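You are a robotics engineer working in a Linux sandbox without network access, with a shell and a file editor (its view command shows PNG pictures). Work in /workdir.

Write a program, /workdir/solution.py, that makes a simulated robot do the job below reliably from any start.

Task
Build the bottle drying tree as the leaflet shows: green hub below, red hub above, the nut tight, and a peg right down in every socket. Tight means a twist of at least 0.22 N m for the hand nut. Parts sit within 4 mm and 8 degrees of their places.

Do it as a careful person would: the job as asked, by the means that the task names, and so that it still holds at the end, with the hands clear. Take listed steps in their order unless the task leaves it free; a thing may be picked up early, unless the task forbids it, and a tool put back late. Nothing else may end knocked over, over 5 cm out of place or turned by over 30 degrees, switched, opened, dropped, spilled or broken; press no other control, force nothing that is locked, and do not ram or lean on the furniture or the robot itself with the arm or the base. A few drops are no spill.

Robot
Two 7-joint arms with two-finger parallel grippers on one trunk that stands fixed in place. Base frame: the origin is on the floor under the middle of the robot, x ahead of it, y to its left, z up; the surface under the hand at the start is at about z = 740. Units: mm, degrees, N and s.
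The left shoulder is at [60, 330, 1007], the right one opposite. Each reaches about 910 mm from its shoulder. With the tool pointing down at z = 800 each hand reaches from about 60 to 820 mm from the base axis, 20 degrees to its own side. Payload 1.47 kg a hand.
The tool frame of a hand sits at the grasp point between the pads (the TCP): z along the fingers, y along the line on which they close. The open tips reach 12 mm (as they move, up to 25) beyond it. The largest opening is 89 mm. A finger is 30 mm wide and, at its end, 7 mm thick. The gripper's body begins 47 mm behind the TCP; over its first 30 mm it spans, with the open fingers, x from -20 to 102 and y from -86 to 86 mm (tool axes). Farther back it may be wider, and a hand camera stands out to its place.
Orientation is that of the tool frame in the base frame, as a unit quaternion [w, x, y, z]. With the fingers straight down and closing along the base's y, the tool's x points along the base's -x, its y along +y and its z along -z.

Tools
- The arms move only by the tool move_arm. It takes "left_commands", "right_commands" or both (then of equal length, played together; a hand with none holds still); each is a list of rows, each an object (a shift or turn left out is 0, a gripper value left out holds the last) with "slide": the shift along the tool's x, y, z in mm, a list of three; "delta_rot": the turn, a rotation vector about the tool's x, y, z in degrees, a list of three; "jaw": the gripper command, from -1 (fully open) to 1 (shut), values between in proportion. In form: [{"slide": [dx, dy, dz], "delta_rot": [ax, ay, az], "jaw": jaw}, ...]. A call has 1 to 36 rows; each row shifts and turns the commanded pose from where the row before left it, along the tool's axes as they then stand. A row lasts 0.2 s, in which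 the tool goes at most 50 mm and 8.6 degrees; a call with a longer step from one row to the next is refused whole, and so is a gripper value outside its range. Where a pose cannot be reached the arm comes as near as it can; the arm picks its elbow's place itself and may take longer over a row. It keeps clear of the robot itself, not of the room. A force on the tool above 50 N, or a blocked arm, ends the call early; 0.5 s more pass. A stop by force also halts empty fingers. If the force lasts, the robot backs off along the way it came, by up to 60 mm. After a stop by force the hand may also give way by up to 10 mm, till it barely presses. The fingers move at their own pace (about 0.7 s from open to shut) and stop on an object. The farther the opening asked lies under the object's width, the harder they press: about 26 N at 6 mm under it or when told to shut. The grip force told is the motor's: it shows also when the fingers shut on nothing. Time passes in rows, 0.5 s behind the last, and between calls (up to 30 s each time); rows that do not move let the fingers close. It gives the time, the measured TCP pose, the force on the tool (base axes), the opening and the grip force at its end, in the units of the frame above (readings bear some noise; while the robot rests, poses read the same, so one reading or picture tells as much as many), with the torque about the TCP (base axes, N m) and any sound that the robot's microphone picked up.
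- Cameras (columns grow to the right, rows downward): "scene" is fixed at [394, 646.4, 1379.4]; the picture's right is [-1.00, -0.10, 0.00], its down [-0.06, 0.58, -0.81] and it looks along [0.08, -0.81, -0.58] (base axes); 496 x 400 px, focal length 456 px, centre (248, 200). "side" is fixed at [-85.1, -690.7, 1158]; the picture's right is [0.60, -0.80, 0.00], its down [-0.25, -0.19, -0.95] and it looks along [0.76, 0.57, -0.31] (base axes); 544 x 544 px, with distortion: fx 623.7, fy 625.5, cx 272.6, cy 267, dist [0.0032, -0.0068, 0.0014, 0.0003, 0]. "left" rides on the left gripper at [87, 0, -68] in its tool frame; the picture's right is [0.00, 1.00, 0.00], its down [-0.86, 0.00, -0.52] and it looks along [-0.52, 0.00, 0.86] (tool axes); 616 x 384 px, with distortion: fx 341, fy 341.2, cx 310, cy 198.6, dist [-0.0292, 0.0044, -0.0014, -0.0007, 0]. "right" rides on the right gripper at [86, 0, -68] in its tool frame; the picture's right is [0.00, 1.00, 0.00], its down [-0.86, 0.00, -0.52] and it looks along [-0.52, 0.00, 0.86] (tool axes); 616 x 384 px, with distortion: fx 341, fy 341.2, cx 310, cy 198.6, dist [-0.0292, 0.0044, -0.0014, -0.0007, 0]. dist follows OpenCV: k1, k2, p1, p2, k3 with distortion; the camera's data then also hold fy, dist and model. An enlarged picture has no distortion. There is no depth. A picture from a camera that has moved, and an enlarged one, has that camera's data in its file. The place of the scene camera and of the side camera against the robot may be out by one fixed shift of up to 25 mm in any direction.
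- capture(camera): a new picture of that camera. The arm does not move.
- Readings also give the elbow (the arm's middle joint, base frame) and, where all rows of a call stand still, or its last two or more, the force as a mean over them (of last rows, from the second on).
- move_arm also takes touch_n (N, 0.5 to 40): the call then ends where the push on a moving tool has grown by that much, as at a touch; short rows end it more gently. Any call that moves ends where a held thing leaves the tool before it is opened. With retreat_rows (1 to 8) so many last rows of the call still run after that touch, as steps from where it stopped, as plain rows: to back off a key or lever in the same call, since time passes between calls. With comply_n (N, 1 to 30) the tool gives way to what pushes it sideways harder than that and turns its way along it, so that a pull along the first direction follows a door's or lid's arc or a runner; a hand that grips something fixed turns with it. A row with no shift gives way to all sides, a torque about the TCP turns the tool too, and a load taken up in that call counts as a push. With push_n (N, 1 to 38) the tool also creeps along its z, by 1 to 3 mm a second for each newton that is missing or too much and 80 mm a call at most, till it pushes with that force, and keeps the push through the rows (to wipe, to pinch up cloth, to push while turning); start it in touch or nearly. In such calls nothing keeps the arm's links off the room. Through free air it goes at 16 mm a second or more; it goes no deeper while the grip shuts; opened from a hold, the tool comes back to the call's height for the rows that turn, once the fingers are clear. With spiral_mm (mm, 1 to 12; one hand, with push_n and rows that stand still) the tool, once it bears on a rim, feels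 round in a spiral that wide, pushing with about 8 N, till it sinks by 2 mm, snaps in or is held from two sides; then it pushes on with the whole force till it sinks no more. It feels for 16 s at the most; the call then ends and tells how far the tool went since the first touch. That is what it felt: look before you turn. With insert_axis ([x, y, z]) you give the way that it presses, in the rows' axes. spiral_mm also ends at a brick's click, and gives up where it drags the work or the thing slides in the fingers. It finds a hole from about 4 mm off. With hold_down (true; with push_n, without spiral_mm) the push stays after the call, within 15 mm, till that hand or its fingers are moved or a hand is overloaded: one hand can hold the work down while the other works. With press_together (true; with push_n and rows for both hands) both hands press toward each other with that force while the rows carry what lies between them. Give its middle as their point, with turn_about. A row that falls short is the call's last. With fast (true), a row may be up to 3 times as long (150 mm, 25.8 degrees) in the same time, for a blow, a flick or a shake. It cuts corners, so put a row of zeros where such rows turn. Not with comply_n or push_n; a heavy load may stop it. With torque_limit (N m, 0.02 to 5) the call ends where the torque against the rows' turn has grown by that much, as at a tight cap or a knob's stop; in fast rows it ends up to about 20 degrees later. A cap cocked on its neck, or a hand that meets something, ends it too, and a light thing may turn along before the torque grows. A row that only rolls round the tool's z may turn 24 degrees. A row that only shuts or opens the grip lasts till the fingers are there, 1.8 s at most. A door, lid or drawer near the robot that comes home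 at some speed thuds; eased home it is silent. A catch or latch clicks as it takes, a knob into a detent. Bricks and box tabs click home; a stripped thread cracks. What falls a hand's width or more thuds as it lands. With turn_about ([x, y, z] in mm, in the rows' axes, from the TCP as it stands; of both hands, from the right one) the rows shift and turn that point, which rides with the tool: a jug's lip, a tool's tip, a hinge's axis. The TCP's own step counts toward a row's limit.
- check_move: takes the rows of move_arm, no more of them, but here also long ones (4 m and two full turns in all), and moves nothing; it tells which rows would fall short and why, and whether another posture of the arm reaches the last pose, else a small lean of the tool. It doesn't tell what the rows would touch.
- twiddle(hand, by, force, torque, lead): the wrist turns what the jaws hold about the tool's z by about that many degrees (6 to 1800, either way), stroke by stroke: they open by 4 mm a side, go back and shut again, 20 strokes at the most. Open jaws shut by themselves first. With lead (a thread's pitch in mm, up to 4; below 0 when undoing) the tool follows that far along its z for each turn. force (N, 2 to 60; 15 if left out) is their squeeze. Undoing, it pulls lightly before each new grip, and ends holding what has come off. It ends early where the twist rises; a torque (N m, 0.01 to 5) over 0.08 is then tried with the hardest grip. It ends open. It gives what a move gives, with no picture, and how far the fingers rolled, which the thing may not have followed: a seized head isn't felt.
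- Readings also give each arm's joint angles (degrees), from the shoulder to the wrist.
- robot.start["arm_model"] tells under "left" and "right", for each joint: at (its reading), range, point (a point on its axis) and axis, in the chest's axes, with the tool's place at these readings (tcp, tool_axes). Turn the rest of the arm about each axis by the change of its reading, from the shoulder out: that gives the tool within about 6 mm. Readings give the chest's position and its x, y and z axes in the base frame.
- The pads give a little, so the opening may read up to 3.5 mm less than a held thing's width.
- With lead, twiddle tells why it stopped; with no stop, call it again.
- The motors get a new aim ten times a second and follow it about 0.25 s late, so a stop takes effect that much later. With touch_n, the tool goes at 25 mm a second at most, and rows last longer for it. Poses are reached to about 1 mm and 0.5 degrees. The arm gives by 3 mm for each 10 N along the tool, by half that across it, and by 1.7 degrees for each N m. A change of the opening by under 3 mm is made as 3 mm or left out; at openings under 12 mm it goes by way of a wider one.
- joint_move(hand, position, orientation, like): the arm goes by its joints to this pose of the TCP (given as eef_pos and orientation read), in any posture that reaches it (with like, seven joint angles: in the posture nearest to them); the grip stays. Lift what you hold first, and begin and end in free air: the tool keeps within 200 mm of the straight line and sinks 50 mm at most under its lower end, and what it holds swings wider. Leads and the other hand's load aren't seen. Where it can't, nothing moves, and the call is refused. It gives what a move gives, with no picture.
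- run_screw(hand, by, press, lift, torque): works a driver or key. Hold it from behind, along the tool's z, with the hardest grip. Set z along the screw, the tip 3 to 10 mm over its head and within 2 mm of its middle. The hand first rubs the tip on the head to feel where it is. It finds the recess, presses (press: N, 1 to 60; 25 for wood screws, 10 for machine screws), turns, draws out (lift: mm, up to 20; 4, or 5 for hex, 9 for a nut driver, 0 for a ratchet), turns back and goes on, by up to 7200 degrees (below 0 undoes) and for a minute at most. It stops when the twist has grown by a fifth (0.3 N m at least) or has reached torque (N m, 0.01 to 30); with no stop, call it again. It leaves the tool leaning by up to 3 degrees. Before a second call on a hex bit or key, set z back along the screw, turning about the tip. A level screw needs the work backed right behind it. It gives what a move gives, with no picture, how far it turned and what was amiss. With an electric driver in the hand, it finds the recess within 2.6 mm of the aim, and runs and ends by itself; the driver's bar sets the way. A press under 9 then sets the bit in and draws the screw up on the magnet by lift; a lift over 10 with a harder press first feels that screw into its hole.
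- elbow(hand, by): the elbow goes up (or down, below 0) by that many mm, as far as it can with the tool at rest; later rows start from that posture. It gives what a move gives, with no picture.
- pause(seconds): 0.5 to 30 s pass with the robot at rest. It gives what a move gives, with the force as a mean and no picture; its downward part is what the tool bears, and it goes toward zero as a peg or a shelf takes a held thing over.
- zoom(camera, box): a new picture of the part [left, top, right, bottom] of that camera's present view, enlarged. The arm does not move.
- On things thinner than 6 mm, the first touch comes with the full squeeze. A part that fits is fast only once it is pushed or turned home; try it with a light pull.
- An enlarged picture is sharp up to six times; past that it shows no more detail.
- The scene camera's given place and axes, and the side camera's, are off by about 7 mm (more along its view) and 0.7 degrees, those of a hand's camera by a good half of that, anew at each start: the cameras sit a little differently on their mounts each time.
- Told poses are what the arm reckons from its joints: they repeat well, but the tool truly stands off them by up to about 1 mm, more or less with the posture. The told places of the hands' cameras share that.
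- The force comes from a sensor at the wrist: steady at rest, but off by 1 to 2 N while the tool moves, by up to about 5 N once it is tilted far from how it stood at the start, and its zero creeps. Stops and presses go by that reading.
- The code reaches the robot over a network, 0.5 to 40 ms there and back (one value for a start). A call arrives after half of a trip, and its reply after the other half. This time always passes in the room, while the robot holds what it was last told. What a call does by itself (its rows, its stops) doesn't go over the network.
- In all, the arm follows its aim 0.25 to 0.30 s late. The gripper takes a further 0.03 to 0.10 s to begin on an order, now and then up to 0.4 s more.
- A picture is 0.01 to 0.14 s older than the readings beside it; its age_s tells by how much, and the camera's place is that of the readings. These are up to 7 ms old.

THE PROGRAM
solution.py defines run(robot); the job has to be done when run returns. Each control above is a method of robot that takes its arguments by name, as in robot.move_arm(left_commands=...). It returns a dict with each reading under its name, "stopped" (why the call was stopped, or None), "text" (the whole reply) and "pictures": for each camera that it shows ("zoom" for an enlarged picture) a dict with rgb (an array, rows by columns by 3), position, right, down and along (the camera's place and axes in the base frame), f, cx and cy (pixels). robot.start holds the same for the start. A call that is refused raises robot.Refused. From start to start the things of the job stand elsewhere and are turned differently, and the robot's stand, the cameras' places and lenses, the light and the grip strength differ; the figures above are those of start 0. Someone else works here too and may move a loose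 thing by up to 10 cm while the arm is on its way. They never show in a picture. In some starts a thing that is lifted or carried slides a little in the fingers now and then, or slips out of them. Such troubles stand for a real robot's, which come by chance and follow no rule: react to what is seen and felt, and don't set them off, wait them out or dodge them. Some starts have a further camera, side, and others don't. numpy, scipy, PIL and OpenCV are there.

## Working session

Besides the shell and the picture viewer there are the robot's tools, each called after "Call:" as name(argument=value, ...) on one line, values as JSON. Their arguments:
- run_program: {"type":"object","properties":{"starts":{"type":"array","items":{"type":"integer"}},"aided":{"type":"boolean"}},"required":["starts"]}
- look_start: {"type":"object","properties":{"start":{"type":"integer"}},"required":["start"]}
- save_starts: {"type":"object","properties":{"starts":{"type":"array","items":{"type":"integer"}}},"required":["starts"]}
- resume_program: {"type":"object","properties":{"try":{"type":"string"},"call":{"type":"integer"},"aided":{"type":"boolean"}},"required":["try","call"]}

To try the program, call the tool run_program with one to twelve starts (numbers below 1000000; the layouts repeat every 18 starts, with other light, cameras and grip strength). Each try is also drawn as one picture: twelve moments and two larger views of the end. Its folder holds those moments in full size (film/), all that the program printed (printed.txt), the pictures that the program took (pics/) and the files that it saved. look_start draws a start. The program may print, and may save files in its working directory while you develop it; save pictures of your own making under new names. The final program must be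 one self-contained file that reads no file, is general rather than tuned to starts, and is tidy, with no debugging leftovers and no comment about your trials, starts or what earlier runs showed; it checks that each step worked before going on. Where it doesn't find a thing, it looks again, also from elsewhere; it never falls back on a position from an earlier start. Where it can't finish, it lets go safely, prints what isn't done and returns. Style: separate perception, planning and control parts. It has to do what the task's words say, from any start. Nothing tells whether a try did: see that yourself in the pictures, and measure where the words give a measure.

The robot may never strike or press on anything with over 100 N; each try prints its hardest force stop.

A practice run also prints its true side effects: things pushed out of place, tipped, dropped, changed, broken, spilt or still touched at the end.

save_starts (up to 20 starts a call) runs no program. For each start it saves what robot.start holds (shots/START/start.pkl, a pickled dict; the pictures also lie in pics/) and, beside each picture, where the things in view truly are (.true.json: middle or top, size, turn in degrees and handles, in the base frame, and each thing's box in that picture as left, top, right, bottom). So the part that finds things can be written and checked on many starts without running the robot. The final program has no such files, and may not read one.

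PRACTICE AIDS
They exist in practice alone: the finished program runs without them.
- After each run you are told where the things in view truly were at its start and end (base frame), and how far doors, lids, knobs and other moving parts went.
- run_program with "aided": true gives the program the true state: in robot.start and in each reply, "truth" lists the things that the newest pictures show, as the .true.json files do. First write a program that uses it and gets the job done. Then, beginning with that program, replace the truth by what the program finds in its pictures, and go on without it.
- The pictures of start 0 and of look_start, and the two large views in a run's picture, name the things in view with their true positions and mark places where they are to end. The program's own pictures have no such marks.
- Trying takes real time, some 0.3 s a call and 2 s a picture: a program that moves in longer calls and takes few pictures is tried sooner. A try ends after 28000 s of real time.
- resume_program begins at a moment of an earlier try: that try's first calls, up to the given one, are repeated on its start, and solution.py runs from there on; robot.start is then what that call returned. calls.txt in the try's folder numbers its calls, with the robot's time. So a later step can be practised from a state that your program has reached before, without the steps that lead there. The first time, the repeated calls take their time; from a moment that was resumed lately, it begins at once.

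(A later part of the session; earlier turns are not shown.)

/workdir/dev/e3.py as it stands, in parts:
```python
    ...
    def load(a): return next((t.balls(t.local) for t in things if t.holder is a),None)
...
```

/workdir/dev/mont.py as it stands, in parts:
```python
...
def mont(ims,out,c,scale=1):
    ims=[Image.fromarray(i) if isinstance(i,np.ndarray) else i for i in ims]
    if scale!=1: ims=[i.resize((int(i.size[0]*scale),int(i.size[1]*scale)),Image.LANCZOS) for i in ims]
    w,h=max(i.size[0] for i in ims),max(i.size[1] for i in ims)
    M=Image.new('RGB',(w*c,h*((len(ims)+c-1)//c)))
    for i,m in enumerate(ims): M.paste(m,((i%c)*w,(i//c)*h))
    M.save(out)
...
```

```bash
cd /workdir && cat src/20_fit.py src/40_plan.py
```

```text
# ======================================================================================
# Perception: pictures, and fitting the edges of a shape to them
# ======================================================================================


class View:
    """A picture without lens distortion, and the pose of its camera."""

    def __init__(self, picture, correction=np.eye(4)):
        self.f, self.centre = float(picture["f"]), np.array([picture["cx"], picture["cy"]], float)
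        self.rgb = np.asarray(picture["rgb"], np.uint8)
        self.size = np.array(self.rgb.shape[1::-1])
        if picture.get("dist") is not None:
            ideal = np.array([[self.f, 0, self.centre[0]], [0, self.f, self.centre[1]], [0, 0, 1]])
            lens = ideal.copy()
            lens[1, 1] = picture.get("fy", self.f)
            maps = cv2.initUndistortRectifyMap(lens, np.asarray(picture["dist"], float), None, ideal,
                                               tuple(self.size.tolist()), cv2.CV_32FC1)
            self.rgb = cv2.remap(self.rgb, *maps, cv2.INTER_LINEAR, borderMode=cv2.BORDER_REPLICATE)
        axes = np.array([picture["right"], picture["down"], picture["along"]]).T
        self.told = frame(Rotation.from_matrix(axes).as_matrix(), picture["position"])
        self.pose = self.told @ correction
        self.blockers = []

    def project(self, points, pose=None):
        """Pixels and depths of points; pose stands in for the camera's own."""
        local = place(inverse(self.pose if pose is None else pose), points)
        depth = np.maximum(local[..., 2], 1.0)
        return self.f * local[..., :2] / depth[..., None] + self.centre, depth

    def contains(self, pixels, margin=0.0):
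        return np.all((pixels >= margin) & (pixels <= self.size - 1 - margin), -1)

    def on_level(self, pixels, z):
        """Where the rays through the pixels meet the level z."""
        flat = (np.asarray(pixels, float) - self.centre) / self.f
        rays = rotate(self.pose, np.concatenate([flat, np.ones(flat.shape[:-1] + (1,))], -1))
        return self.pose[:3, 3] + rays * ((z - self.pose[2, 3]) / np.minimum(rays[..., 2:], -1e-3))

    def edges_of(self, shape, pose, margin=0.5):
        """The shape's edge points in sight, margin mm inside the picture: points, pixels, normals, px per mm."""
        eye = place(inverse(pose), self.pose[:3, 3])
        points, directions = shape.outline(eye)
        pixels, depth = self.project(place(pose, points))
        along = self.project(place(pose, points + 0.1 * directions))[0] - pixels
        scale = self.f / np.median(depth)
        seen = self.contains(pixels, margin * scale) & ~shape.hides(points, eye, -0.05)
        seen &= length(along) > 0.012 * self.f / depth
        for other, other_pose in self.blockers:
            relative = inverse(other_pose) @ pose
            seen &= ~other.hides(place(relative, points), place(relative, eye), 0.8)
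        normals = unit(along[:, ::-1] * [1, -1])
        return points[seen], pixels[seen], normals[seen], scale

    def contrast(self, pixels, normals, reach, steps=24):
        """How strongly the colour changes along each normal, out to reach px on either side."""
        step = max(0.5, reach / steps)
        image = cv2.GaussianBlur(self.rgb.astype(np.float32), (0, 0), max(0.8, 0.7 * step))
        offsets = np.arange(-math.ceil(reach / step) - 2, math.ceil(reach / step) + 3) * step
        spots = pixels[:, None] + offsets[None, :, None] * normals[:, None]
        sideways = (normals[:, ::-1] * [1, -1])[:, None]
        colours = np.mean([cv2.remap(image, (spots + k * sideways).astype(np.float32), None, cv2.INTER_CUBIC,
                                     borderMode=cv2.BORDER_REPLICATE) for k in (-3, -1.5, 0, 1.5, 3)], 0)
        change = length(colours[:, 2:] - colours[:, :-2]) / (2 * step) * max(1.0, 0.6 * step)
        return offsets[1:-1], change / (length(colours).mean(1, keepdims=True) + 40)


FAINT_EDGE, CLEAR_EDGE = 0.008, 0.02
GOOD_SUPPORT = 0.55


def edge_candidates(view, pixels, normals, reach):
    """Offsets (px) and strengths (0 to 1) of the colour edges along each normal."""
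    offsets, contrast = view.contrast(pixels, normals, reach)
    before, here, after = contrast[:, :-2], contrast[:, 1:-1], contrast[:, 2:]
    peak = (here > before) & (here >= after) & (here > FAINT_EDGE) & (here > 0.2 * here.max(1, keepdims=True))
    between = 0.5 * (before - after) / np.minimum(before - 2 * here + after, -1e-9)
    places = offsets[1:-1] + np.clip(between, -1, 1) * (offsets[1] - offsets[0])
    return places, peak * here ** 2 / (here ** 2 + CLEAR_EDGE ** 2)


def fit_shape(views, shape, guess, slack, reach=3.0, pivot=np.eye(4)):
    """Moves the shape from the guess until its edges lie on those in the views.

    slack tells how far it may plausibly shift along and turn about the axes of pivot (a pose in
    the shape's frame); reach is how far off (mm) the guess may be. Gives the pose and its support:
    the share of the shape's edges that the views bear out.
    """
    slack, change, support = np.asarray(slack, float), np.zeros(6), 0.0

    def pose_at(six):
        return guess @ pivot @ nudge(six) @ inverse(pivot)

    def clues(view, reach):
        points, pixels, normals, scale = view.edges_of(shape, pose_at(change))
        if len(points) < 12:
            return None
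        span = max(reach * scale, 3.0)
        moved = [view.project(place(pose_at(change + d), points))[0] for d in 0.01 * np.eye(6)]
        slopes = np.sum((moved - pixels) * normals, 2).T / 0.01
        return (slopes, span, max(1.0, 0.25 * scale)) + edge_candidates(view, pixels, normals, span)

    reaches = [reach, reach]
    while reaches[-1] > 0.6:
        reaches.append(reaches[-1] / 2)
    for reach in reaches:
        evidence, start = list(filter(None, (clues(view, reach) for view in views))), change
        if not evidence:
            return guess, 0.0
        for narrowing in (0.8, 0.6, 0.45, 0.35, 0.3, 0.3):
            stiffness, pull, found = np.diag(slack ** -2), -change / slack ** 2, []
            for slopes, span, tolerance, places, strengths in evidence:
                gaps, width = places - (slopes @ (change - start))[:, None], narrowing * span
                belief = strengths * np.exp(-0.5 * (gaps / width) ** 2)
                best = np.arange(len(gaps)), belief.argmax(1)
                weighted = slopes.T * belief[best] / (3 * width) ** 2
                stiffness, pull = stiffness + weighted @ slopes, pull + weighted @ gaps[best]
                found.append((belief[best] > 0) & (np.abs(gaps[best]) < tolerance))
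            change, support = change + np.linalg.solve(stiffness, pull), np.concatenate(found).mean()
    return pose_at(change), support


def search_shape(view, shape, guesses, reach, grain=1.0):
    """Slides the outline of each guess over the picture, up to reach mm in steps of grain mm.

    Gives each guess's best score, and the pixel at which its origin then lies.
    """
    outlines = [view.edges_of(shape, guess, -reach) for guess in guesses]
    shrink = min(1.0, 1 / (grain * outlines[0][3]))
    image = cv2.resize(view.rgb.astype(np.float32), None, fx=shrink, fy=shrink, interpolation=cv2.INTER_AREA)
    image = cv2.GaussianBlur(image, (0, 0), 0.7)
    across, down = (cv2.Sobel(image, cv2.CV_32F, *order) / 8 for order in ((1, 0), (0, 1)))
    change = np.array([length(math.cos(a) * across + math.sin(a) * down) for a in np.arange(12) * np.pi / 12])
    strongest = change.max(0) + 1e-6
    contrast = strongest / (length(image) + 40)
    evidence = (change / strongest) ** 8 * contrast ** 2 / (contrast ** 2 + CLEAR_EDGE ** 2)
    steps = math.ceil(reach * outlines[0][3] * shrink)
    pad = 2 * steps + 2
    evidence = np.pad(evidence, ((0, 0), (pad, pad), (pad, pad)), constant_values=0.2)
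    windows = np.lib.stride_tricks.sliding_window_view(evidence, (2 * steps + 1,) * 2, (1, 2))
    scores, origins = np.zeros(len(guesses)), view.project(np.asarray(guesses)[:, :3, 3])[0]
    for i, (_, pixels, normals, _) in enumerate(outlines):
        if len(pixels) >= 12:
            corner = np.rint((pixels + 0.5) * shrink - 0.5).astype(int) + pad - steps
            corner = np.clip(corner, 0, np.array(windows.shape[2:0:-1]) - 1)
            slant = np.rint(np.arctan2(normals[:, 1], normals[:, 0]) * 12 / np.pi).astype(int) % 12
            total = windows[slant, corner[:, 1], corner[:, 0]].mean(0)
            row, col = np.unravel_index(total.argmax(), total.shape)
            scores[i] = total[row, col]
            origins[i] += (np.array([col, row]) - steps) / shrink
    return scores, origins


# ======================================================================================
# Planning: postures, clearances, routes and paths
# ======================================================================================

EASY_POSTURE = np.array([0, -20, 0, 120, 0, 80, 0.0])


class Kinematics:
    """One arm's joints; every method works on many postures at once."""

    def __init__(self, model, chest):
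        self.at = np.array(model["at"], float)
        self.points, self.axes = place(chest, model["point"]), unit(rotate(chest, model["axis"]))
        self.tool = chest @ frame(Rotation.from_matrix(np.transpose(model["tool_axes"])).as_matrix(), model["tcp"])
        low, high = np.transpose(model["range"])
        self.low = np.maximum(low + 12, [-140, -100, -130, 28, -150, -70, -180])
        self.high = np.minimum(high - 12, [140, 100, 130, 162, 150, 135, 180])
        self.shoulder = self.points[0]

    def forward(self, joints):
        """Tool poses, and a point on and the direction of each joint's axis."""
        angles = np.radians(np.atleast_2d(joints) - self.at)[..., None, None]
        axes, origin = np.tile(np.eye(3), (len(angles), 1, 1)), np.zeros((len(angles), 3))
        points, directions = [], []
        for i in range(7):
            points.append(axes @ self.points[i] + origin)
            directions.append(axes @ self.axes[i])
            cross = np.cross(np.eye(3), self.axes[i])
            axes = axes @ (np.eye(3) + np.sin(angles[:, i]) * cross + (1 - np.cos(angles[:, i])) * (cross @ cross))
            origin = points[-1] - axes @ self.points[i]
        return frame(axes, origin) @ self.tool, np.stack(points, 1), np.stack(directions, 1)

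    def slopes(self, joints):
        tools, points, directions = self.forward(joints)
        return tools, np.concatenate([np.cross(directions, tools[:, None, :3, 3] - points) / 300, directions], 2)

    def solve(self, targets, joints, rounds=30):
        """Postures near the given ones that reach the targets, and which of them do."""
        joints, active = np.array(joints, float), np.arange(len(targets))
        for _ in range(rounds):
            tools, slopes = self.slopes(joints[active])
            error = np.c_[(targets[active, :3, 3] - tools[:, :3, 3]) / 300,
                          np.radians(turn_of(targets[active] @ inverse(tools)))]
            short = np.abs(error).max(1) > 1e-3
            active, error, slopes = active[short], error[short], slopes[short]
            if not len(active):
                break
            stiffness = np.swapaxes(slopes, 1, 2) @ slopes + 2e-3 * np.eye(6)
            step = np.degrees(slopes @ np.linalg.solve(stiffness, error[..., None]))[..., 0]
            joints[active] += step * np.minimum(1, 20 / (np.abs(step[:, :6]).max(1, keepdims=True) + 1e-9))
            joints[:, :6] = np.clip(joints[:, :6], self.low[:6], self.high[:6])
        return joints, ~np.isin(np.arange(len(targets)), active)

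    def first_guess(self, targets, swivel):
        wrists = place(targets, [0, 0, -250.0]) - self.shoulder
        joints = np.tile(EASY_POSTURE, (len(targets), 1))
        joints[:, 0] = np.sign(self.axes[0, 2]) * np.degrees(np.arctan2(wrists[:, 1], wrists[:, 0])) - swivel
        joints[:, 1:3] = 10, swivel
        tools, _, directions = self.forward(joints)
        rest = inverse(tools) @ targets
        roll = np.degrees(np.arctan2(rest[:, 1, 0] - rest[:, 0, 1], rest[:, 0, 0] + rest[:, 1, 1]))
        joints[:, 6] = roll * np.sign(np.sum(directions[:, 6] * tools[:, :3, 2], 1))
        return joints

    def strain(self, joints):
        """Grows toward joint limits, a stretched arm and a twisted posture."""
        room = np.minimum(joints - self.low, self.high - joints)
        weakest = np.linalg.svd(self.slopes(joints)[1], compute_uv=False)[:, -1]
        return (np.sum(np.maximum(0, 1 - room / 25) ** 2, 1) + 2 * np.maximum(0, 1 - weakest / 0.25) ** 2
                + (joints[:, 2] / 120) ** 2 + (joints[:, 4] / 150) ** 2 + np.where(room.min(1) < 0, np.inf, 0))

    def link_balls(self, joints):
        """Centres of balls along the arm, from the flange to the shoulder, and their radii."""
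        tools, points, directions = self.forward(joints)
        wrist, elbow = points[:, 4], points[:, 3]
        forearm = directions[:, 4] * np.sum((elbow - wrist) * directions[:, 4], 1, keepdims=True)
        centres = [place(tools, [0, 0, -200.0]), place(tools, [0, 0, -255.0]), wrist, wrist + 0.2 * forearm,
                   wrist + 0.4 * forearm, wrist + 0.6 * forearm, (wrist + 0.6 * forearm + elbow) / 2, elbow,
                   (2 * elbow + points[:, 0]) / 3, (elbow + 2 * points[:, 0]) / 3]
        return tools, np.stack(centres, 1), np.array([50, 55, 65, 60, 55, 60, 75, 80, 70, 70.0])


def distances(points, balls):
    """Distances from points (any leading shape) to the nearest of the balls."""
    if not len(balls):
        return np.full(points.shape[:-1], np.inf)
    flat, centres = points.reshape(-1, 3), balls[:, :3]
    squares = np.sum(flat ** 2, 1)[:, None] - 2 * flat @ centres.T + np.sum(centres ** 2, 1)
    return (np.sqrt(np.maximum(squares, 0)) - balls[:, 3]).min(1).reshape(points.shape[:-1])


class Obstacles:
    """What an arm has to keep clear of: balls, planes (normal, offset) and its own foot."""

    def __init__(self, balls, planes=(), foot=np.zeros((0, 4))):
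        self.balls, self.planes, self.foot = balls, list(planes), foot

    def above_planes(self, points):
        heights = [points @ normal - offset for normal, offset in self.planes]
        return np.min(heights + [np.full(points.shape[:-1], np.inf)], 0)

    def ball_clearance(self, centres, radii):
        return (np.minimum(distances(centres, self.balls), self.above_planes(centres)) - radii).min(-1)

    def hand_clearance(self, tools, opening):
        """The hand's distance from everything at each tool pose; it is exact up to 50 mm."""
        boxes, balls = hand_boxes(opening), np.vstack([self.balls, self.foot])
        corners = np.vstack([box.corners() * [1, side, 1] for box in boxes for side in (1, -1)])
        clearance = np.minimum(self.above_planes(place(tools, corners)).min(1), 50.0)
        local = place(inverse(tools), balls[:, :3])
        local[..., 1] = np.abs(local[..., 1])
        outside = np.maximum(corners.min(0) - local, local - corners.max(0)).max(2) - balls[:, 3]
        which, near = np.nonzero(outside < 50)
        local = local[which, near]
        gaps = [length(np.maximum(0, np.maximum(box.low - local, local - box.high))) for box in boxes]
        np.minimum.at(clearance, which, np.min(gaps, 0) - balls[near, 3])
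        return clearance

    def clearance(self, kinematics, joints, opening, load=None):
        """Clearance of arm, hand and load (balls in the tool's frame) in each posture."""
        tools, centres, radii = kinematics.link_balls(joints)
        hand = place(tools, [[0, 0, 0], [90, 0, -85], [0, 0, -100.0]])
        folded = length(hand[:, :, None] - centres[:, None, 4:]).min((1, 2)) - 110
        gaps = [self.hand_clearance(tools, opening), self.ball_clearance(centres, radii + 10), folded,
                (distances(centres[:, :4], self.foot) - radii[:4]).min(1)]
        if load is not None:
            carried = place(tools, load[:, :3])
            gaps += [self.ball_clearance(carried, load[:, 3]), (distances(carried, self.foot) - load[:, 3]).min(1)]
        return np.min(gaps, 0)


def rate_routes(kinematics, routes, opening, obstacles, load=None, margin=1.5):
    """Costs of routes (lists of tool poses) and the posture in which to enter each.

    A route is entered from free air at its first pose, with the load; its last pose is the tightest.
    """
    costs, entries = np.full(len(routes), np.inf), np.zeros((len(routes), 7))
    in_reach = length(place(routes, [0, 0, -250.0]) - kinematics.shoulder).max(1) < 735
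    chosen = np.flatnonzero(in_reach)
    chosen = chosen[obstacles.hand_clearance(routes[chosen, -1], opening) > margin]
    if not len(chosen):
        return costs, entries
    joints = np.vstack([kinematics.first_guess(routes[chosen, -1], swivel) for swivel in (0, -55, 55)])
    chosen = np.tile(chosen, 3)
    worst = np.zeros(len(chosen))
    for stop in reversed(range(routes.shape[1])):
        joints, reached = kinematics.solve(routes[chosen, stop], joints)
        if stop == routes.shape[1] - 1:
            joints[:, 6] = wrap(joints[:, 6])
        clearance = obstacles.clearance(kinematics, joints, opening, None if stop else load)
        worst = np.maximum(worst, kinematics.strain(joints) + 1.5 * np.maximum(0, 1 - clearance / 15) ** 2)
        keep = reached & np.isfinite(worst) & (clearance > (margin if stop else 6))
        chosen, joints, worst = chosen[keep], joints[keep], worst[keep]
        if not len(chosen):
            return costs, entries
    for i in np.argsort(-worst):
        costs[chosen[i]], entries[chosen[i]] = worst[i], joints[i]
    return costs, entries


def joint_paths(kinematics, start, goal, opening, obstacles, load=None):
    """Yields lists of postures that lead from start to goal through free air, short ones first."""
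    ends = np.array([start, goal])
    end_points = kinematics.forward(ends)[0][:, :3, 3]
    end_gaps = obstacles.clearance(kinematics, ends, opening, load)

    def clear(joints):
        away = length(kinematics.forward(joints)[0][:, None, :3, 3] - end_points)
        needed = np.minimum(30, (np.minimum(end_gaps, 20) - 3 + 0.12 * away).min(1))
        return obstacles.clearance(kinematics, joints, opening, load) >= needed

    def free(a, b):
        steps = np.linspace(a, b, 5 + int(np.abs((b - a) * [1, 1, 1, 1, 0.7, 0.7, 0.3]).sum() / 3))
        return clear(steps[2::5]).all() and clear(steps).all()

    if free(start, goal):
        yield [goal]
    random = np.random.default_rng(0)
    for count in (1, 2, 2):
        share = np.sort(random.uniform(-0.2, 1.2, (80, count, 1)).clip(0, 1), 1)
        vias = start + share * (goal - start) + random.normal(0, 12, (80, count, 7)) * random.random((80, 1, 1))
        vias = vias.reshape(-1, 7)
        raised = kinematics.forward(vias)[0]
        inward = (kinematics.shoulder + [330, 0, 0] - raised[:, :3, 3]) * [1, 1, 0]
        raised[:, :3, 3] += inward * random.uniform(0, 0.5, (len(vias), 1))
        raised[:, 2, 3] += random.uniform(20, np.maximum(60, TABLE_Z + 420 - raised[:, 2, 3]))
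        vias = np.clip(kinematics.solve(raised, vias, 10)[0], kinematics.low, kinematics.high)
        vias = vias.reshape(80, count, 7)[clear(vias).reshape(80, count).all(1)]
        paths = [[start, *via, goal] for via in vias]
        for path in sorted(paths, key=lambda p: length(np.diff(p, axis=0)).sum())[:40]:
            if all(free(a, b) for a, b in zip(path, path[1:])):
                yield path[1:]


def grips(height, azimuths, tilts, depth):
    """Tool poses in a part's frame: the pads' point at depth lies on the part's axis at height.

    A positive tilt raises the camera's side of the hand.
    """
    azimuths, tilts = grid(azimuths, tilts)
    return shift(height * Z) @ spin(Z, azimuths) @ FINGERS_DOWN @ spin(Y, tilts) @ shift(-depth * Z)


def twins(kind, step=15.0):
    """The turns about its own axis that leave a part looking the same."""
    return spin(Z, np.arange(0, 360, step if kind is PEG else kind.period))


def backed_off(tools, distance):
    return tools @ shift(-distance * Z)
```

```bash
cd /workdir && cat src/50_control.py dev/dbg.py dev/e3.py dev/lib.py dev/mont.py
```

```text
# ======================================================================================
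# Control: one arm's motions and pictures
# ======================================================================================


class Setback(Exception):
    """A step did not work out; the message tells what was seen or felt."""


class Link:
    """The robot, with its newest readings."""

    def __init__(self, robot):
        self.robot, self.readings = robot, robot.start

    def call(self, control, **arguments):
        try:
            reply = getattr(self.robot, control)(**arguments)
        except self.robot.Refused as refusal:
            raise Setback(f"{control} was refused: {refusal}") from refusal
        if "left_eef_pos" in reply:
            self.readings = reply
        return reply


def rows_between(start, goal, step, degrees=6.0):
    """Rows of move_arm for a straight way."""
    way, twist = goal[:3, 3] - start[:3, 3], turn_of(inverse(start) @ goal)
    count = max(1, math.ceil(max(length(way) / step, length(twist) / degrees)))
    return [{"slide": rotate(inverse(start @ turn(twist * i / count)), way / count).tolist(),
             "delta_rot": (twist / count).tolist()} for i in range(count)]


STILL = {"slide": [0, 0, 0]}


class Arm:
    """An arm with its gripper and camera."""

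    def __init__(self, link, side):
        self.link, self.side = link, side
        start = link.robot.start
        chest = frame(np.transpose(start["chest axes"]), start["chest position"])
        self.kinematics = Kinematics(start["arm_model"][side], chest)
        self.correction = np.eye(4)
        self.rest()
        self.lens = self.look()
        self.told_mount = inverse(self.pose) @ self.lens.told

    def reading(self, name):
        return np.array(self.link.readings[f"{self.side}_{name}"], float)

    @property
    def pose(self):
        return frame(Rotation.from_quat(np.roll(self.reading("orientation"), -1)).as_matrix(), self.reading("eef_pos"))

    @property
    def joints(self):
        return self.reading("joint angles")

    @property
    def opening(self):
        return float(self.reading("opening"))

    @property
    def mount(self):
        """The camera's pose in the tool's frame."""
        return self.told_mount @ self.correction

    def rest(self):
        """Lets the arm come to rest; gives the force on the tool."""
        self.link.call("pause", seconds=0.5)
        return self.reading("mean force")

    def run_rows(self, rows, **options):
        """Gives the reason why the arm stopped early, or None."""
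        for first in range(0, len(rows), 36):
            reply = self.link.call("move_arm", **{f"{self.side}_commands": rows[first:first + 36]}, **options)
            if reply["stopped"]:
                return reply["stopped"]
        return None

    def line_to(self, goal, step=20.0, **options):
        return self.run_rows(rows_between(self.pose, goal, step), **options)

    def settle_on(self, goal, step=15.0, within=0.25):
        """Goes straight to the goal through free air and trims what the arm falls short by."""
        for _ in range(4):
            stopped = self.run_rows(rows_between(self.pose, goal, step) + [STILL])
            rest = inverse(self.pose) @ goal
            miss = max(length(rest[:3, 3]), length(turn_of(rest)))
            if stopped or miss < within:
                break
        if stopped or miss > 2.0:
            raise Setback(f"the {self.side} hand stayed {miss:.1f} off its aim ({stopped})")

    def swing_to(self, joints):
        """Goes to a posture by the joints, in pieces short enough to keep to the planned way."""
        start = self.joints
        pieces = math.ceil(np.max(np.abs(joints - start) / [50, 50, 70, 50, 70, 70, 170]) + 1e-6)
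        for posture in np.linspace(start, joints, pieces + 1)[1:]:
            tool = self.kinematics.forward(posture)[0][0]
            reply = self.link.call("joint_move", hand=self.side, position=tool[:3, 3].tolist(), like=posture.tolist(),
                                   orientation=np.roll(Rotation.from_matrix(tool[:3, :3]).as_quat(), 1).tolist())
            if reply["stopped"]:
                raise Setback(f"the {self.side} arm was stopped: {reply['stopped']}")

    def open_to(self, opening):
        self.run_rows([{"jaw": float(np.clip(1 - 2 * opening / FULL_OPENING, -1, 1))}])

    def shut(self):
        self.open_to(0.0)

    def view_from(self, picture):
        view = View(picture, self.correction)
        view.blockers.append((fingers_shape(self.opening), self.pose))
        return view

    def look(self):
        return self.view_from(self.link.call("capture", camera=self.side)["pictures"][self.side])

    def zoom_on(self, points, border=8.0):
        """An enlarged view of the points, with a border (mm) round them."""
        pixels, depths = self.lens.project(points, self.pose @ self.mount)
        border, size = border * self.lens.f / np.median(depths), self.lens.size
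        low, high = np.clip(pixels.min(0) - border, 0, size), np.clip(pixels.max(0) + border, 0, size)
        half = size / 2 * np.clip(np.max((high - low) / size), 1 / 6, 0.95)
        middle = np.clip((low + high) / 2, half, size - half)
        box = np.r_[middle - half, middle + half].round(1).tolist()
        return self.view_from(self.link.call("zoom", camera=self.side, box=box)["pictures"]["zoom"])



# ---------------- debugging (development only) ----------------
import pickle, time, os
np.set_printoptions(precision=2,suppress=True,linewidth=200)
def six(T): return np.r_[T[:3,3],turn_of(T)]
_N=[0]; _CALLS=[0]
_call=Link.call
def _counted(self,control,**k):
    _CALLS[0]+=1
    r=_call(self,control,**k)
    return r
Link.call=_counted
def log(*a): print('[%d]'%_CALLS[0],*a,flush=True)
_fit=fit_shape
def fit_shape(views,shape,guess,slack,reach=3.0,pivot=np.eye(4)):
    pose,sup=_fit(views,shape,guess,slack,reach,pivot)
    name=next((k.name for k in (GREEN_HUB,RED_HUB,SPACER,NUT,PEG,BLOCK,DISH) if k.shape is shape),'post').replace(' ','')
    os.makedirs('fit',exist_ok=True); _N[0]+=1
    for j,v in enumerate(views):
        im=(255*(v.rgb/255)**0.7).astype('u1')
        for p in v.edges_of(shape,pose)[1]: cv2.circle(im,(int(p[0]*16),int(p[1]*16)),14,(0,255,255),-1,cv2.LINE_AA,4)
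        cv2.putText(im,'%d %s %.2f'%(_N[0],name,sup),(5,20),0,0.7,(255,255,255),2)
        cv2.imwrite('fit/%03d_%d_%s.jpg'%(_N[0],j,name),im[...,::-1])
    log('   fit',_N[0],name,'sup %.2f'%sup,'at',pose[:3,3],'yaw %.1f'%yaw_of(pose),'d',six(inverse(guess@pivot)@pose@pivot))
    return pose,sup
def run(robot):
    link=Link(robot); A={s:Arm(link,s) for s in('left','right')}
    A['left'].correction=nudge([1.85,-2.77,-1.49,-0.46,-0.19,0.2]); A['right'].correction=nudge([-2.06,-2.84,-1.39,0.17,-0.05,0.57])
    K={'drip dish':DISH,'green hub':GREEN_HUB,'red hub':RED_HUB,'spacer':SPACER,'drying peg':PEG,'hand nut':NUT,'peg block':BLOCK}
    things=[Thing(K[t['name']],upright(*t['centre'][:2],t['foot_top_z'][0],t['yaw'])) for t in robot.start['truth'] if t['name'] in K]
    things.append(Thing(LEAFLET,upright(778,-366,740,-18)@shift([-96,0,0])))
    T={t.kind.name:t for t in things}
    def obst(a,skip=()):
        o=A['left' if a.side=='right' else 'right']; _,c,r=o.kinematics.link_balls(o.joints)
        return Obstacles(np.vstack([t.balls() for t in things if t not in skip and t.holder is not a]+[np.c_[c[0],r],balls_at(place(o.pose,[20,0,-70.]),110)]),[(Z,740)],column(70,-260,0,5,shift(a.kinematics.shoulder)))
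    def load(a): return next((t.balls(t.local) for t in things if t.holder is a),None)
    def travel(a,q):
        p=next(joint_paths(a.kinematics,a.joints,q,a.opening,obst(a),load(a))); log('path',len(p),q)
        for w in p: a.swing_to(w)
    def park(a):
        g=(shift(a.kinematics.shoulder*[0,1.5,0]+[300,0,1100])@spin(Z,np.arange(0,360,30.))@FINGERS_DOWN)[:,None]
        c,e=rate_routes(a.kinematics,g,a.opening,obst(a)); travel(a,e[(c+abs(e[:,6]-a.joints[6])/200).argmin()])
    def st(a,tag,r=None):
        f=a.rest(); log(tag,r,'pos',a.pose[:3,3],'F',f,'M',a.reading('moment'),'open',a.opening,a.reading('finger_force'))
    def truth(n): log([(t['centre'],t['yaw'],t['tilt'],t['foot_top_z']) for t in link.call('capture',camera='scene')['truth'] if t['name']==n])
    def pick(a,t,G,puts,opening):
        pk=t.pose@twins(t.kind)[None]@G[:,None]
        R=np.stack([backed_off(pk,70),backed_off(pk,35),shift(110*Z)@pk,pk],2)
        c,e=rate_routes(a.kinematics,R.reshape(-1,4,4,4),opening,obst(a)); c=c.reshape(len(G),-1)
        P=puts(G); c2,_=rate_routes(a.kinematics,P.reshape((-1,)+P.shape[2:]),opening,obst(a,[t])); c2=c2.reshape(len(G),-1)
        log('costs',c.min(1),c2.min(1))
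        i=(c.min(1)+c2.min(1)).argmin(); j=c[i].argmin(); assert np.isfinite(c[i,j]+c2[i].min())
        a.open_to(opening); travel(a,e[i*c.shape[1]+j]); a.rest()
        v=a.zoom_on(t.balls()[:,:3],25); t.put(fit_shape([v],t.kind.shape,t.pose,[3,3,.3,.1,.1,.3])[0])
        a.settle_on(t.pose@twins(t.kind)[j]@G[i]); st(a,'around'); a.shut(); st(a,'shut'); t.put(t.pose,a)
        a.line_to(shift(6*Z)@a.pose); st(a,'lift6')
        a.line_to(shift(120*Z)@a.pose); st(a,'lifted')
        P=puts(inverse(t.local)[None])[0]; c,e=rate_routes(a.kinematics,P,opening,obst(a),load(a)); j=c.argmin(); assert np.isfinite(c[j])
        travel(a,e[j]); a.rest()
        v=a.zoom_on(t.balls()[:,:3],20); t.put(fit_shape([v],t.kind.shape,t.pose,[2,.5,2,.5,3,.5],3,inverse(t.local))[0],a)
        return j
    for a in A.values(): park(a)
    dish=T['dish']
    for name,side,G in(('green hub','left',grips(58,[0,22,45,67],[-42,-48],10)),('spacer','left',grips(33,[0,22,45,67],[-36,-42],10)),('red hub','right',grips(57,[0,22,45,67],[0,-15],10)),('nut','right',grips(14,[0],[0],14))):
        a=A[side]; t=T[name]; op=t.kind.width+18
        def puts(G):
            s=dish.pose@shift(SEAT_Z[name]*Z)@twins(t.kind)[None]@G[:,None]; h=STUD_Z+15-SEAT_Z[name]
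            return np.stack([shift(h*Z)@s,shift(h/2*Z)@s,backed_off(s,70),s],2)
        j=pick(a,t,G,puts,op); tw=twins(t.kind)[j]
        base=a.pose; vs=[]
        top=place(dish.pose,[[0,0,STUD_Z],[0,0,170.]])
        for dy in(-30,30):
            a.line_to(base@shift(dy*Y)); a.rest(); v=a.zoom_on(top); v.blockers+=[(x.kind.shape,x.pose) for x in things if x.holder is not None]; vs.append(v)
        dish.put(fit_shape(vs,POST,dish.pose,[2,2,.5,.02,.02,1],2)[0])
        goal=lambda z: dish.pose@shift(z*Z)@tw@inverse(t.local)
        a.line_to(goal(STUD_Z+12)); a.settle_on(goal(STUD_Z+3)); log('miss',six(inverse(goal(STUD_Z+3))@a.pose)); st(a,'above')
        S=View(robot.start['pictures']['side']); c=S.project(top[0])[0]
        def side_pic(n): cv2.imwrite(n.replace(' ','')+'.png',link.call('zoom',camera='side',box=[c[0]-50,c[1]-50,c[0]+50,c[1]+50])['pictures']['zoom']['rgb'][...,::-1])
        side_pic(name)
        if name=='nut':
            r=a.line_to(goal(STUD_Z-10),1,touch_n=3); st(a,'touch',r); log('nut z',t.pose[2,3]-740); side_pic('nut2'); truth('hand nut')
            log(link.readings['text'])
            for k in range(6):
                r=link.call('twiddle',hand=side,by=360 if k==0 else 1800,force=25,torque=0.3,lead=1.25); log(r['stopped'],[l for l in r['text'].split('\n') if not l.startswith(('left','chest'))]); truth('hand nut'); truth('drip dish')
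                if r['stopped']: break
            side_pic('nut3')
        else:
            r=a.line_to(goal(SHOULDER_Z-10),1,touch_n=4); st(a,'entry',r); log('z',t.pose[2,3]-740)
            if t.pose[2,3]-740>SHOULDER_Z-5:
                r=link.call('move_arm',**{side+'_commands':[STILL]*2},push_n=6,spiral_mm=1.5,insert_axis=rotate(inverse(a.pose),-Z).tolist()); log(r['stopped'],r['text']); log('z',t.pose[2,3]-740)
            for z in np.linspace(SHOULDER_Z-10,SEAT_Z[name]+5,4)[1:]:
                r=a.line_to(goal(z),5,touch_n=10); st(a,'slide',r); log('miss',six(inverse(goal(z)@t.local)@t.pose))
            r=a.line_to(goal(SEAT_Z[name]-3),1,touch_n=4); st(a,'seat',r); log('z',t.pose[2,3]-740)
        a.open_to(op); t.put(dish.pose@shift(SEAT_Z[name]*Z)@tw,dish); a.line_to(backed_off(a.pose,70)); truth(name if name!='nut' else 'hand nut')
        if name in('spacer','nut'): park(a)
    a=A['left']; hub=T['green hub']
    for t,m in zip([x for x in things if x.kind is PEG and x.pose[1,3]>0],sorted(hub.kind.mouths,key=lambda m:-(hub.pose@m)[1,3])[:2]):
        def puts(G):
            s=twins(PEG)[None]@G[:,None]; M=hub.pose@m
            return np.stack([M@shift(25*Z)@s,backed_off(M@shift(-30*Z)@s,60),M@shift(-30*Z)@s],2)
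        j=pick(a,t,grips(100,[0],[-30,-15,0,15,30],10),puts,30)
        v=a.zoom_on(hub.balls()[:,:3],15); v.blockers+=[(x.kind.shape,x.pose) for x in things if x.holder is not None and x is not hub]
        hub.put(fit_shape([v],hub.kind.shape,hub.pose,[2,2,.5,.3,.3,3])[0],dish)
        goal=lambda z: hub.pose@m@shift(z*Z)@twins(PEG)[j]@inverse(t.local)
        a.settle_on(goal(3)); f0=a.rest()
        for z in range(0,-44,-3):
            r=a.line_to(goal(z),1.5); f=a.rest()-f0; log(z,r,six(inverse(hub.pose@m@twins(PEG)[j])@t.pose),rotate(inverse(hub.pose@m),f))
            if length(f)>16: break
        a.open_to(30); t.put(t.pose,dish); a.line_to(backed_off(a.pose,60)); truth('drying peg'); truth('drip dish')
    park(a)
import glob,pickle,sys,time
import numpy as np
sys.path.insert(0,'/workdir/dev')
from mont import mont
np.set_printoptions(precision=2,suppress=True,linewidth=200)
exec(compile(''.join(open(f).read() for f in sorted(glob.glob('/workdir/src/*.py'))),'solution','exec'))
def draw(view,shape,pose,m=None,im=None,col=(255,0,255)):
    im=(255*(view.rgb/255)**0.7).astype('u1') if im is None else im
    n,P,px,N,s=view.edges_of(shape,pose)
    good=set(m.numbers.tolist()) if m is not None and m.numbers is not None else set()
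    for k,p in zip(n,px): cv2.circle(im,(int(p[0]*16),int(p[1]*16)),14,(0,255,255) if k in good else col,-1,cv2.LINE_AA,4)
    if m is not None: cv2.putText(im,'%.2f'%m.support,(5,20),0,0.7,(255,255,255),2)
    return im
def six(T): return np.r_[T[:3,3],turn_of(T)]
import sys,pickle,numpy as np
from PIL import Image
def mont(ims,out,c,scale=1):
    ims=[Image.fromarray(i) if isinstance(i,np.ndarray) else i for i in ims]
    if scale!=1: ims=[i.resize((int(i.size[0]*scale),int(i.size[1]*scale)),Image.LANCZOS) for i in ims]
    w,h=max(i.size[0] for i in ims),max(i.size[1] for i in ims)
    M=Image.new('RGB',(w*c,h*((len(ims)+c-1)//c)))
    for i,m in enumerate(ims): M.paste(m,((i%c)*w,(i//c)*h))
    M.save(out)
if __name__=='__main__':
    V=pickle.load(open(sys.argv[1],'rb')); tags=sys.argv[2].split(',')
    mont([v['rgb'] for v in V if v['tag'] in tags],sys.argv[3],int(sys.argv[4]),float(sys.argv[5]) if len(sys.argv)>5 else 1)
```

```bash
cd /workdir && ls runs/006_start0 runs/006_start0/* | head -80; ls shots/0 pics | head -30; cat shots/0/*scene*.true.json 2>/dev/null | head -c 3000; ls start0/pics
```

```text
runs/006_start0/calls.txt
runs/006_start0/film.png
runs/006_start0/greenhub.png
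runs/006_start0/nut.png
runs/006_start0/nut2.png
runs/006_start0/nut3.png
runs/006_start0/printed.txt
runs/006_start0/redhub.png
runs/006_start0/solution.py
runs/006_start0/spacer.png

runs/006_start0:
calls.txt
film
film.png
fit
greenhub.png
nut.png
nut2.png
nut3.png
pics
printed.txt
redhub.png
solution.py
spacer.png

runs/006_start0/film:
00_0s.png
01_33s.png
02_68s.png
03_93s.png
04_128s.png
05_180s.png
06_239s.png
07_368s.png
08_405s.png
09_465s.png
10_516s.png
11_532s.png

runs/006_start0/fit:
001_0_greenhub.jpg
002_0_greenhub.jpg
003_0_post.jpg
003_1_post.jpg
004_0_spacer.jpg
005_0_spacer.jpg
006_0_post.jpg
006_1_post.jpg
007_0_redhub.jpg
008_0_redhub.jpg
009_0_post.jpg
009_1_post.jpg
010_0_nut.jpg
011_0_nut.jpg
012_0_post.jpg
012_1_post.jpg
013_0_peg.jpg
014_0_peg.jpg
015_0_greenhub.jpg
016_0_peg.jpg
017_0_peg.jpg
018_0_greenhub.jpg

runs/006_start0/pics:
000_left.json
000_left.png
000_right.json
000_right.png
000_scene.json
000_scene.png
000_side.json
000_side.png
002_left.json
002_left.png
004_right.json
004_right.png
018_zoom.json
018_zoom.png
036_zoom.json
pics:

shots/0:
pics
start.pkl
000_left.json
000_left.png
000_right.json
000_right.png
000_scene.json
000_scene.png
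000_side.json
000_side.png
```

View /workdir/start0/pics/000_scene.png

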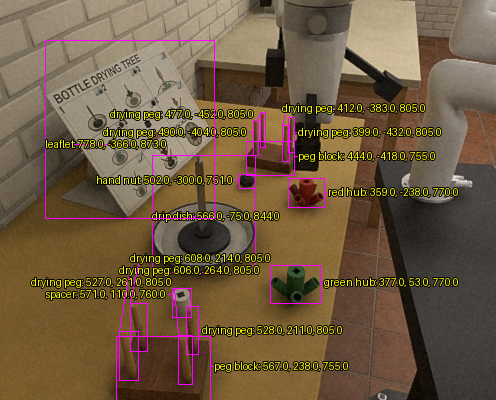

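```bash
cd /workdir && ls shots/0/pics; python3 - <<'E'
import json,glob,pickle,numpy as np
for s in range(18):
    T={}
    for f in glob.glob(f'shots/{s}/pics/*.true.json'):
        d=json.load(open(f))
        d=d if isinstance(d,list) else d.get('things',d)
        for t in d: T[(t['name'],tuple(t.get('centre',t.get('top'))))]=t
    st=pickle.load(open(f'shots/{s}/start.pkl','rb'))
    o=[]
    for (n,c),t in sorted(T.items()):
        if n=='drying peg': continue
        o.append('%s(%d,%d|%d)'%(n.split()[0][:5] if n!='hand nut' else 'nut',c[0],c[1],t['yaw']))
    print(s,' '.join(o),'L',np.round(st['left_eef_pos']),'R',np.round(st['right_eef_pos']),list(st['pictures']),np.round(st['chest position']))
print(list(T.values())[0])
E
```

```text
000_left.json
000_left.png
000_left.true.json
000_right.json
000_right.png
000_right.true.json
000_scene.json
000_scene.png
000_scene.true.json
000_side.json
000_side.png
000_side.true.json
0 drip(566,-75|75) green(377,53|-39) nut(502,-300|19) leafl(778,-366|-108) peg(444,-418|-105) peg(567,238|-88) red(359,-238|151) space(571,110|-149) L [ 380.   96. 1074.] R [ 421. -328. 1073.] ['scene', 'right', 'left', 'side'] [   0.   -0. 1007.]
1 drip(450,-20|-174) green(399,290|-149) nut(473,-214|-85) leafl(713,-356|-113) peg(464,-347|-136) peg(520,194|-83) red(309,-245|-4) space(675,243|136) L [ 444.  130. 1061.] R [ 419. -196. 1041.] ['scene', 'right', 'left', 'side'] [   0.    0. 1007.]
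2 drip(619,53|-80) green(443,202|-20) nut(777,-139|-145) peg(471,368|-60) peg(569,-287|-82) red(519,-156|-98) space(653,360|-88) L [ 385.  257. 1068.] R [ 437. -152.  991.] ['scene', 'right', 'left', 'side'] [  -0.    0. 1007.]
3 drip(600,21|-91) green(438,209|-49) nut(667,-131|-11) leafl(870,-212|-88) peg(522,327|-103) peg(621,-338|-99) red(530,-159|-3) space(730,233|-165) L [ 414.  206. 1046.] R [ 465. -171.  998.] ['scene', 'right', 'left', 'side'] [   0.    0. 1007.]
4 drip(651,77|1) green(468,130|17) nut(656,-92|123) red(562,-161|3) space(587,248|103) L [ 322.  632. 1053.] R [ 474. -639. 1027.] ['scene', 'right', 'left', 'side'] [   0.    0. 1007.]
5 drip(595,-83|31) green(393,35|-40) nut(581,-334|119) leafl(881,-389|-90) peg(581,-511|-110) peg(615,158|-99) red(474,-302|76) space(443,212|66) L [ 388.   51. 1100.] R [ 510. -374. 1010.] ['scene', 'right', 'left', 'side'] [  -0.    0. 1007.]
6 drip(579,158|-167) green(427,350|-157) nut(641,2|44) peg(662,430|-67) peg(669,-233|-85) red(551,-102|72) space(435,440|-56) L [ 482.  380. 1074.] R [ 483.  -92. 1070.] ['scene', 'right', 'left', 'side'] [   0.    0. 1007.]
7 drip(381,20|88) green(422,256|-131) nut(544,-267|155) leafl(748,-370|-110) peg(510,-422|-87) peg(567,235|-79) red(434,-247|-156) space(608,-24|108) L [ 435.  158. 1041.] R [ 408. -217. 1085.] ['scene', 'right', 'left', 'side'] [  -0.   -0. 1007.]
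8 drip(439,192|100) green(296,438|102) nut(591,55|161) peg(509,546|-84) peg(550,-160|-87) red(437,-47|-77) space(530,386|11) L [ 445.  362. 1044.] R [ 462.   17. 1099.] ['scene', 'right', 'left', 'side'] [  -0.    0. 1007.]
9 drip(639,80|-94) green(421,-108|22) nut(747,-260|177) peg(417,249|-59) peg(645,-437|-88) red(537,-300|-16) space(539,412|-153) L [478. 209. 994.] R [ 517. -255.  998.] ['scene', 'right', 'left', 'side'] [   0.    0. 1007.]
10 drip(550,-38|-17) green(494,240|34) nut(588,-238|-111) leafl(776,-216|-113) peg(471,-371|-81) peg(558,366|-80) red(369,-199|42) space(724,379|132) L [ 348.  608. 1038.] R [ 443. -135. 1000.] ['scene', 'right', 'left', 'side'] [   0.    0. 1007.]
11 drip(571,-35|-73) green(395,135|71) nut(710,-211|109) peg(418,287|-57) red(457,-322|80) space(607,280|-32) L [ 372.  123. 1076.] R [ 351. -606. 1020.] ['scene', 'right', 'left', 'side'] [  -0.    0. 1007.]
12 drip(515,-74|-99) green(437,136|-127) nut(514,-250|-130) leafl(645,-452|-93) peg(417,-437|-108) peg(502,275|-62) red(378,-252|-142) space(562,101|-152) L [ 455.   86. 1019.] R [ 544. -325.  995.] ['scene', 'right', 'left', 'side'] [   0.    0. 1007.]
13 drip(598,-148|-93) green(554,98|165) nut(581,-361|7) peg(461,-508|-65) peg(724,127|-90) red(416,-328|141) space(604,322|-109) L [ 448.  118. 1022.] R [ 404. -226. 1054.] ['scene', 'right', 'left', 'side'] [  -0.   -0. 1007.]
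14 drip(523,132|-78) green(337,170|-177) nut(691,-82|-89) peg(512,464|-54) red(429,-61|14) space(430,293|4) L [ 287.  661. 1004.] R [ 405. -532. 1080.] ['scene', 'right', 'left', 'side'] [  -0.    0. 1007.]
15 drip(510,57|-119) green(434,351|-177) nut(521,-143|-25) peg(618,-256|-106) red(420,-196|-170) space(535,522|102) L [ 305.  646. 1044.] R [ 438. -149. 1042.] ['scene', 'right', 'left', 'side'] [  -0.   -0. 1007.]
16 drip(600,-30|-89) green(610,170|124) nut(638,-220|62) red(460,-255|-105) space(497,218|79) L [ 421.  192. 1085.] R [ 336. -620. 1051.] ['scene', 'right', 'left', 'side'] [  -0.   -0. 1007.]
17 drip(464,-51|18) green(413,157|-44) nut(542,-237|-76) leafl(764,-216|-103) peg(425,-451|-66) peg(464,292|-89) red(413,-269|-75) space(505,166|-25) L [ 453.   93. 1028.] R [ 537. -272. 1014.] ['scene', 'right', 'left', 'side'] [   0.   -0. 1007.]
{'name': 'drip dish', 'centre': [464.0, -51.0, 844.0], 'size': [210.0, 210.0, 207.0], 'yaw': 18.0, 'tilt': 0, 'foot_top_z': [740.0, 947.0], 'box': [23, -5, 265, 211]}
```

```bash
cd /workdir && python3 - <<'E'
import sys; sys.path.insert(0,'dev')
from mont import mont
import pickle
S=[pickle.load(open(f'shots/{s}/start.pkl','rb')) for s in range(18)]
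mont([s['pictures']['scene']['rgb'] for s in S],'/tmp/m.png',5,0.65)
for s in S: print([round(x) for x in s['pictures']['scene']['position']],s['pictures']['scene']['rgb'].shape)
print(S[0].keys()); print(S[0]['arm_model']['right'])
E
```

```text
[394, 646, 1379] (400, 496, 3)
[707, 580, 1467] (400, 496, 3)
[542, -656, 1498] (400, 496, 3)
[699, -599, 1566] (400, 496, 3)
[233, -677, 1720] (400, 496, 3)
[-36, -1053, 2238] (400, 496, 3)
[704, 666, 1610] (400, 496, 3)
[935, 457, 1427] (400, 496, 3)
[180, -818, 1532] (400, 496, 3)
[1090, -602, 1496] (400, 496, 3)
[598, 893, 1455] (400, 496, 3)
[439, -698, 1667] (400, 496, 3)
[764, 507, 1515] (400, 496, 3)
[-150, -1295, 1918] (400, 496, 3)
[391, -750, 2063] (400, 496, 3)
[650, 973, 1445] (400, 496, 3)
[872, -735, 1558] (400, 496, 3)
[100, 633, 1370] (400, 496, 3)
dict_keys(['stopped', 'text', 'time_s', 'left_eef_pos', 'left_orientation', 'left_contact_force', 'left_moment', 'left_opening', 'left_finger_force', 'left_joint angles', 'left_elbow', 'right_eef_pos', 'right_orientation', 'right_contact_force', 'right_moment', 'right_opening', 'right_finger_force', 'right_joint angles', 'right_elbow', 'chest position', 'chest axes', 'pictures', 'arm_model'])
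{'at': [66.38, -39.23, -46.78, 120.36, -27.53, 88.95, -152.59], 'range': [[-175.0, 175.0], [-116.0, 118.0], [-175.0, 175.0], [-3.0, 181.0], [-175.0, 175.0], [-95.0, 178.0], [-175.0, 175.0]], 'point': [[60.0, -330.0, 0.0], [60.0, -330.0, 0.0], [-14.2, -499.8, 227.0], [32.0, -489.6, 249.7], [353.5, -363.1, 312.3], [353.5, -363.1, 312.3], [421.1, -328.2, 215.4]], 'axis': [[0.0, 0.0, 1.0], [-0.9162, 0.4006, 0.0], [-0.2534, -0.5794, 0.7746], [-0.4012, 0.7916, 0.4609], [0.8876, 0.4603, -0.0179], [-0.4604, 0.8877, -0.0014], [0.0011, -0.001, -1.0]], 'slides': [False, False, False, False, False, False, False], 'tcp': [421.2, -328.3, 65.6], 'tool_axes': [[-1.0, -0.0001, -0.0011], [-0.0001, 1.0, -0.001], [0.0011, -0.001, -1.0]]}
```

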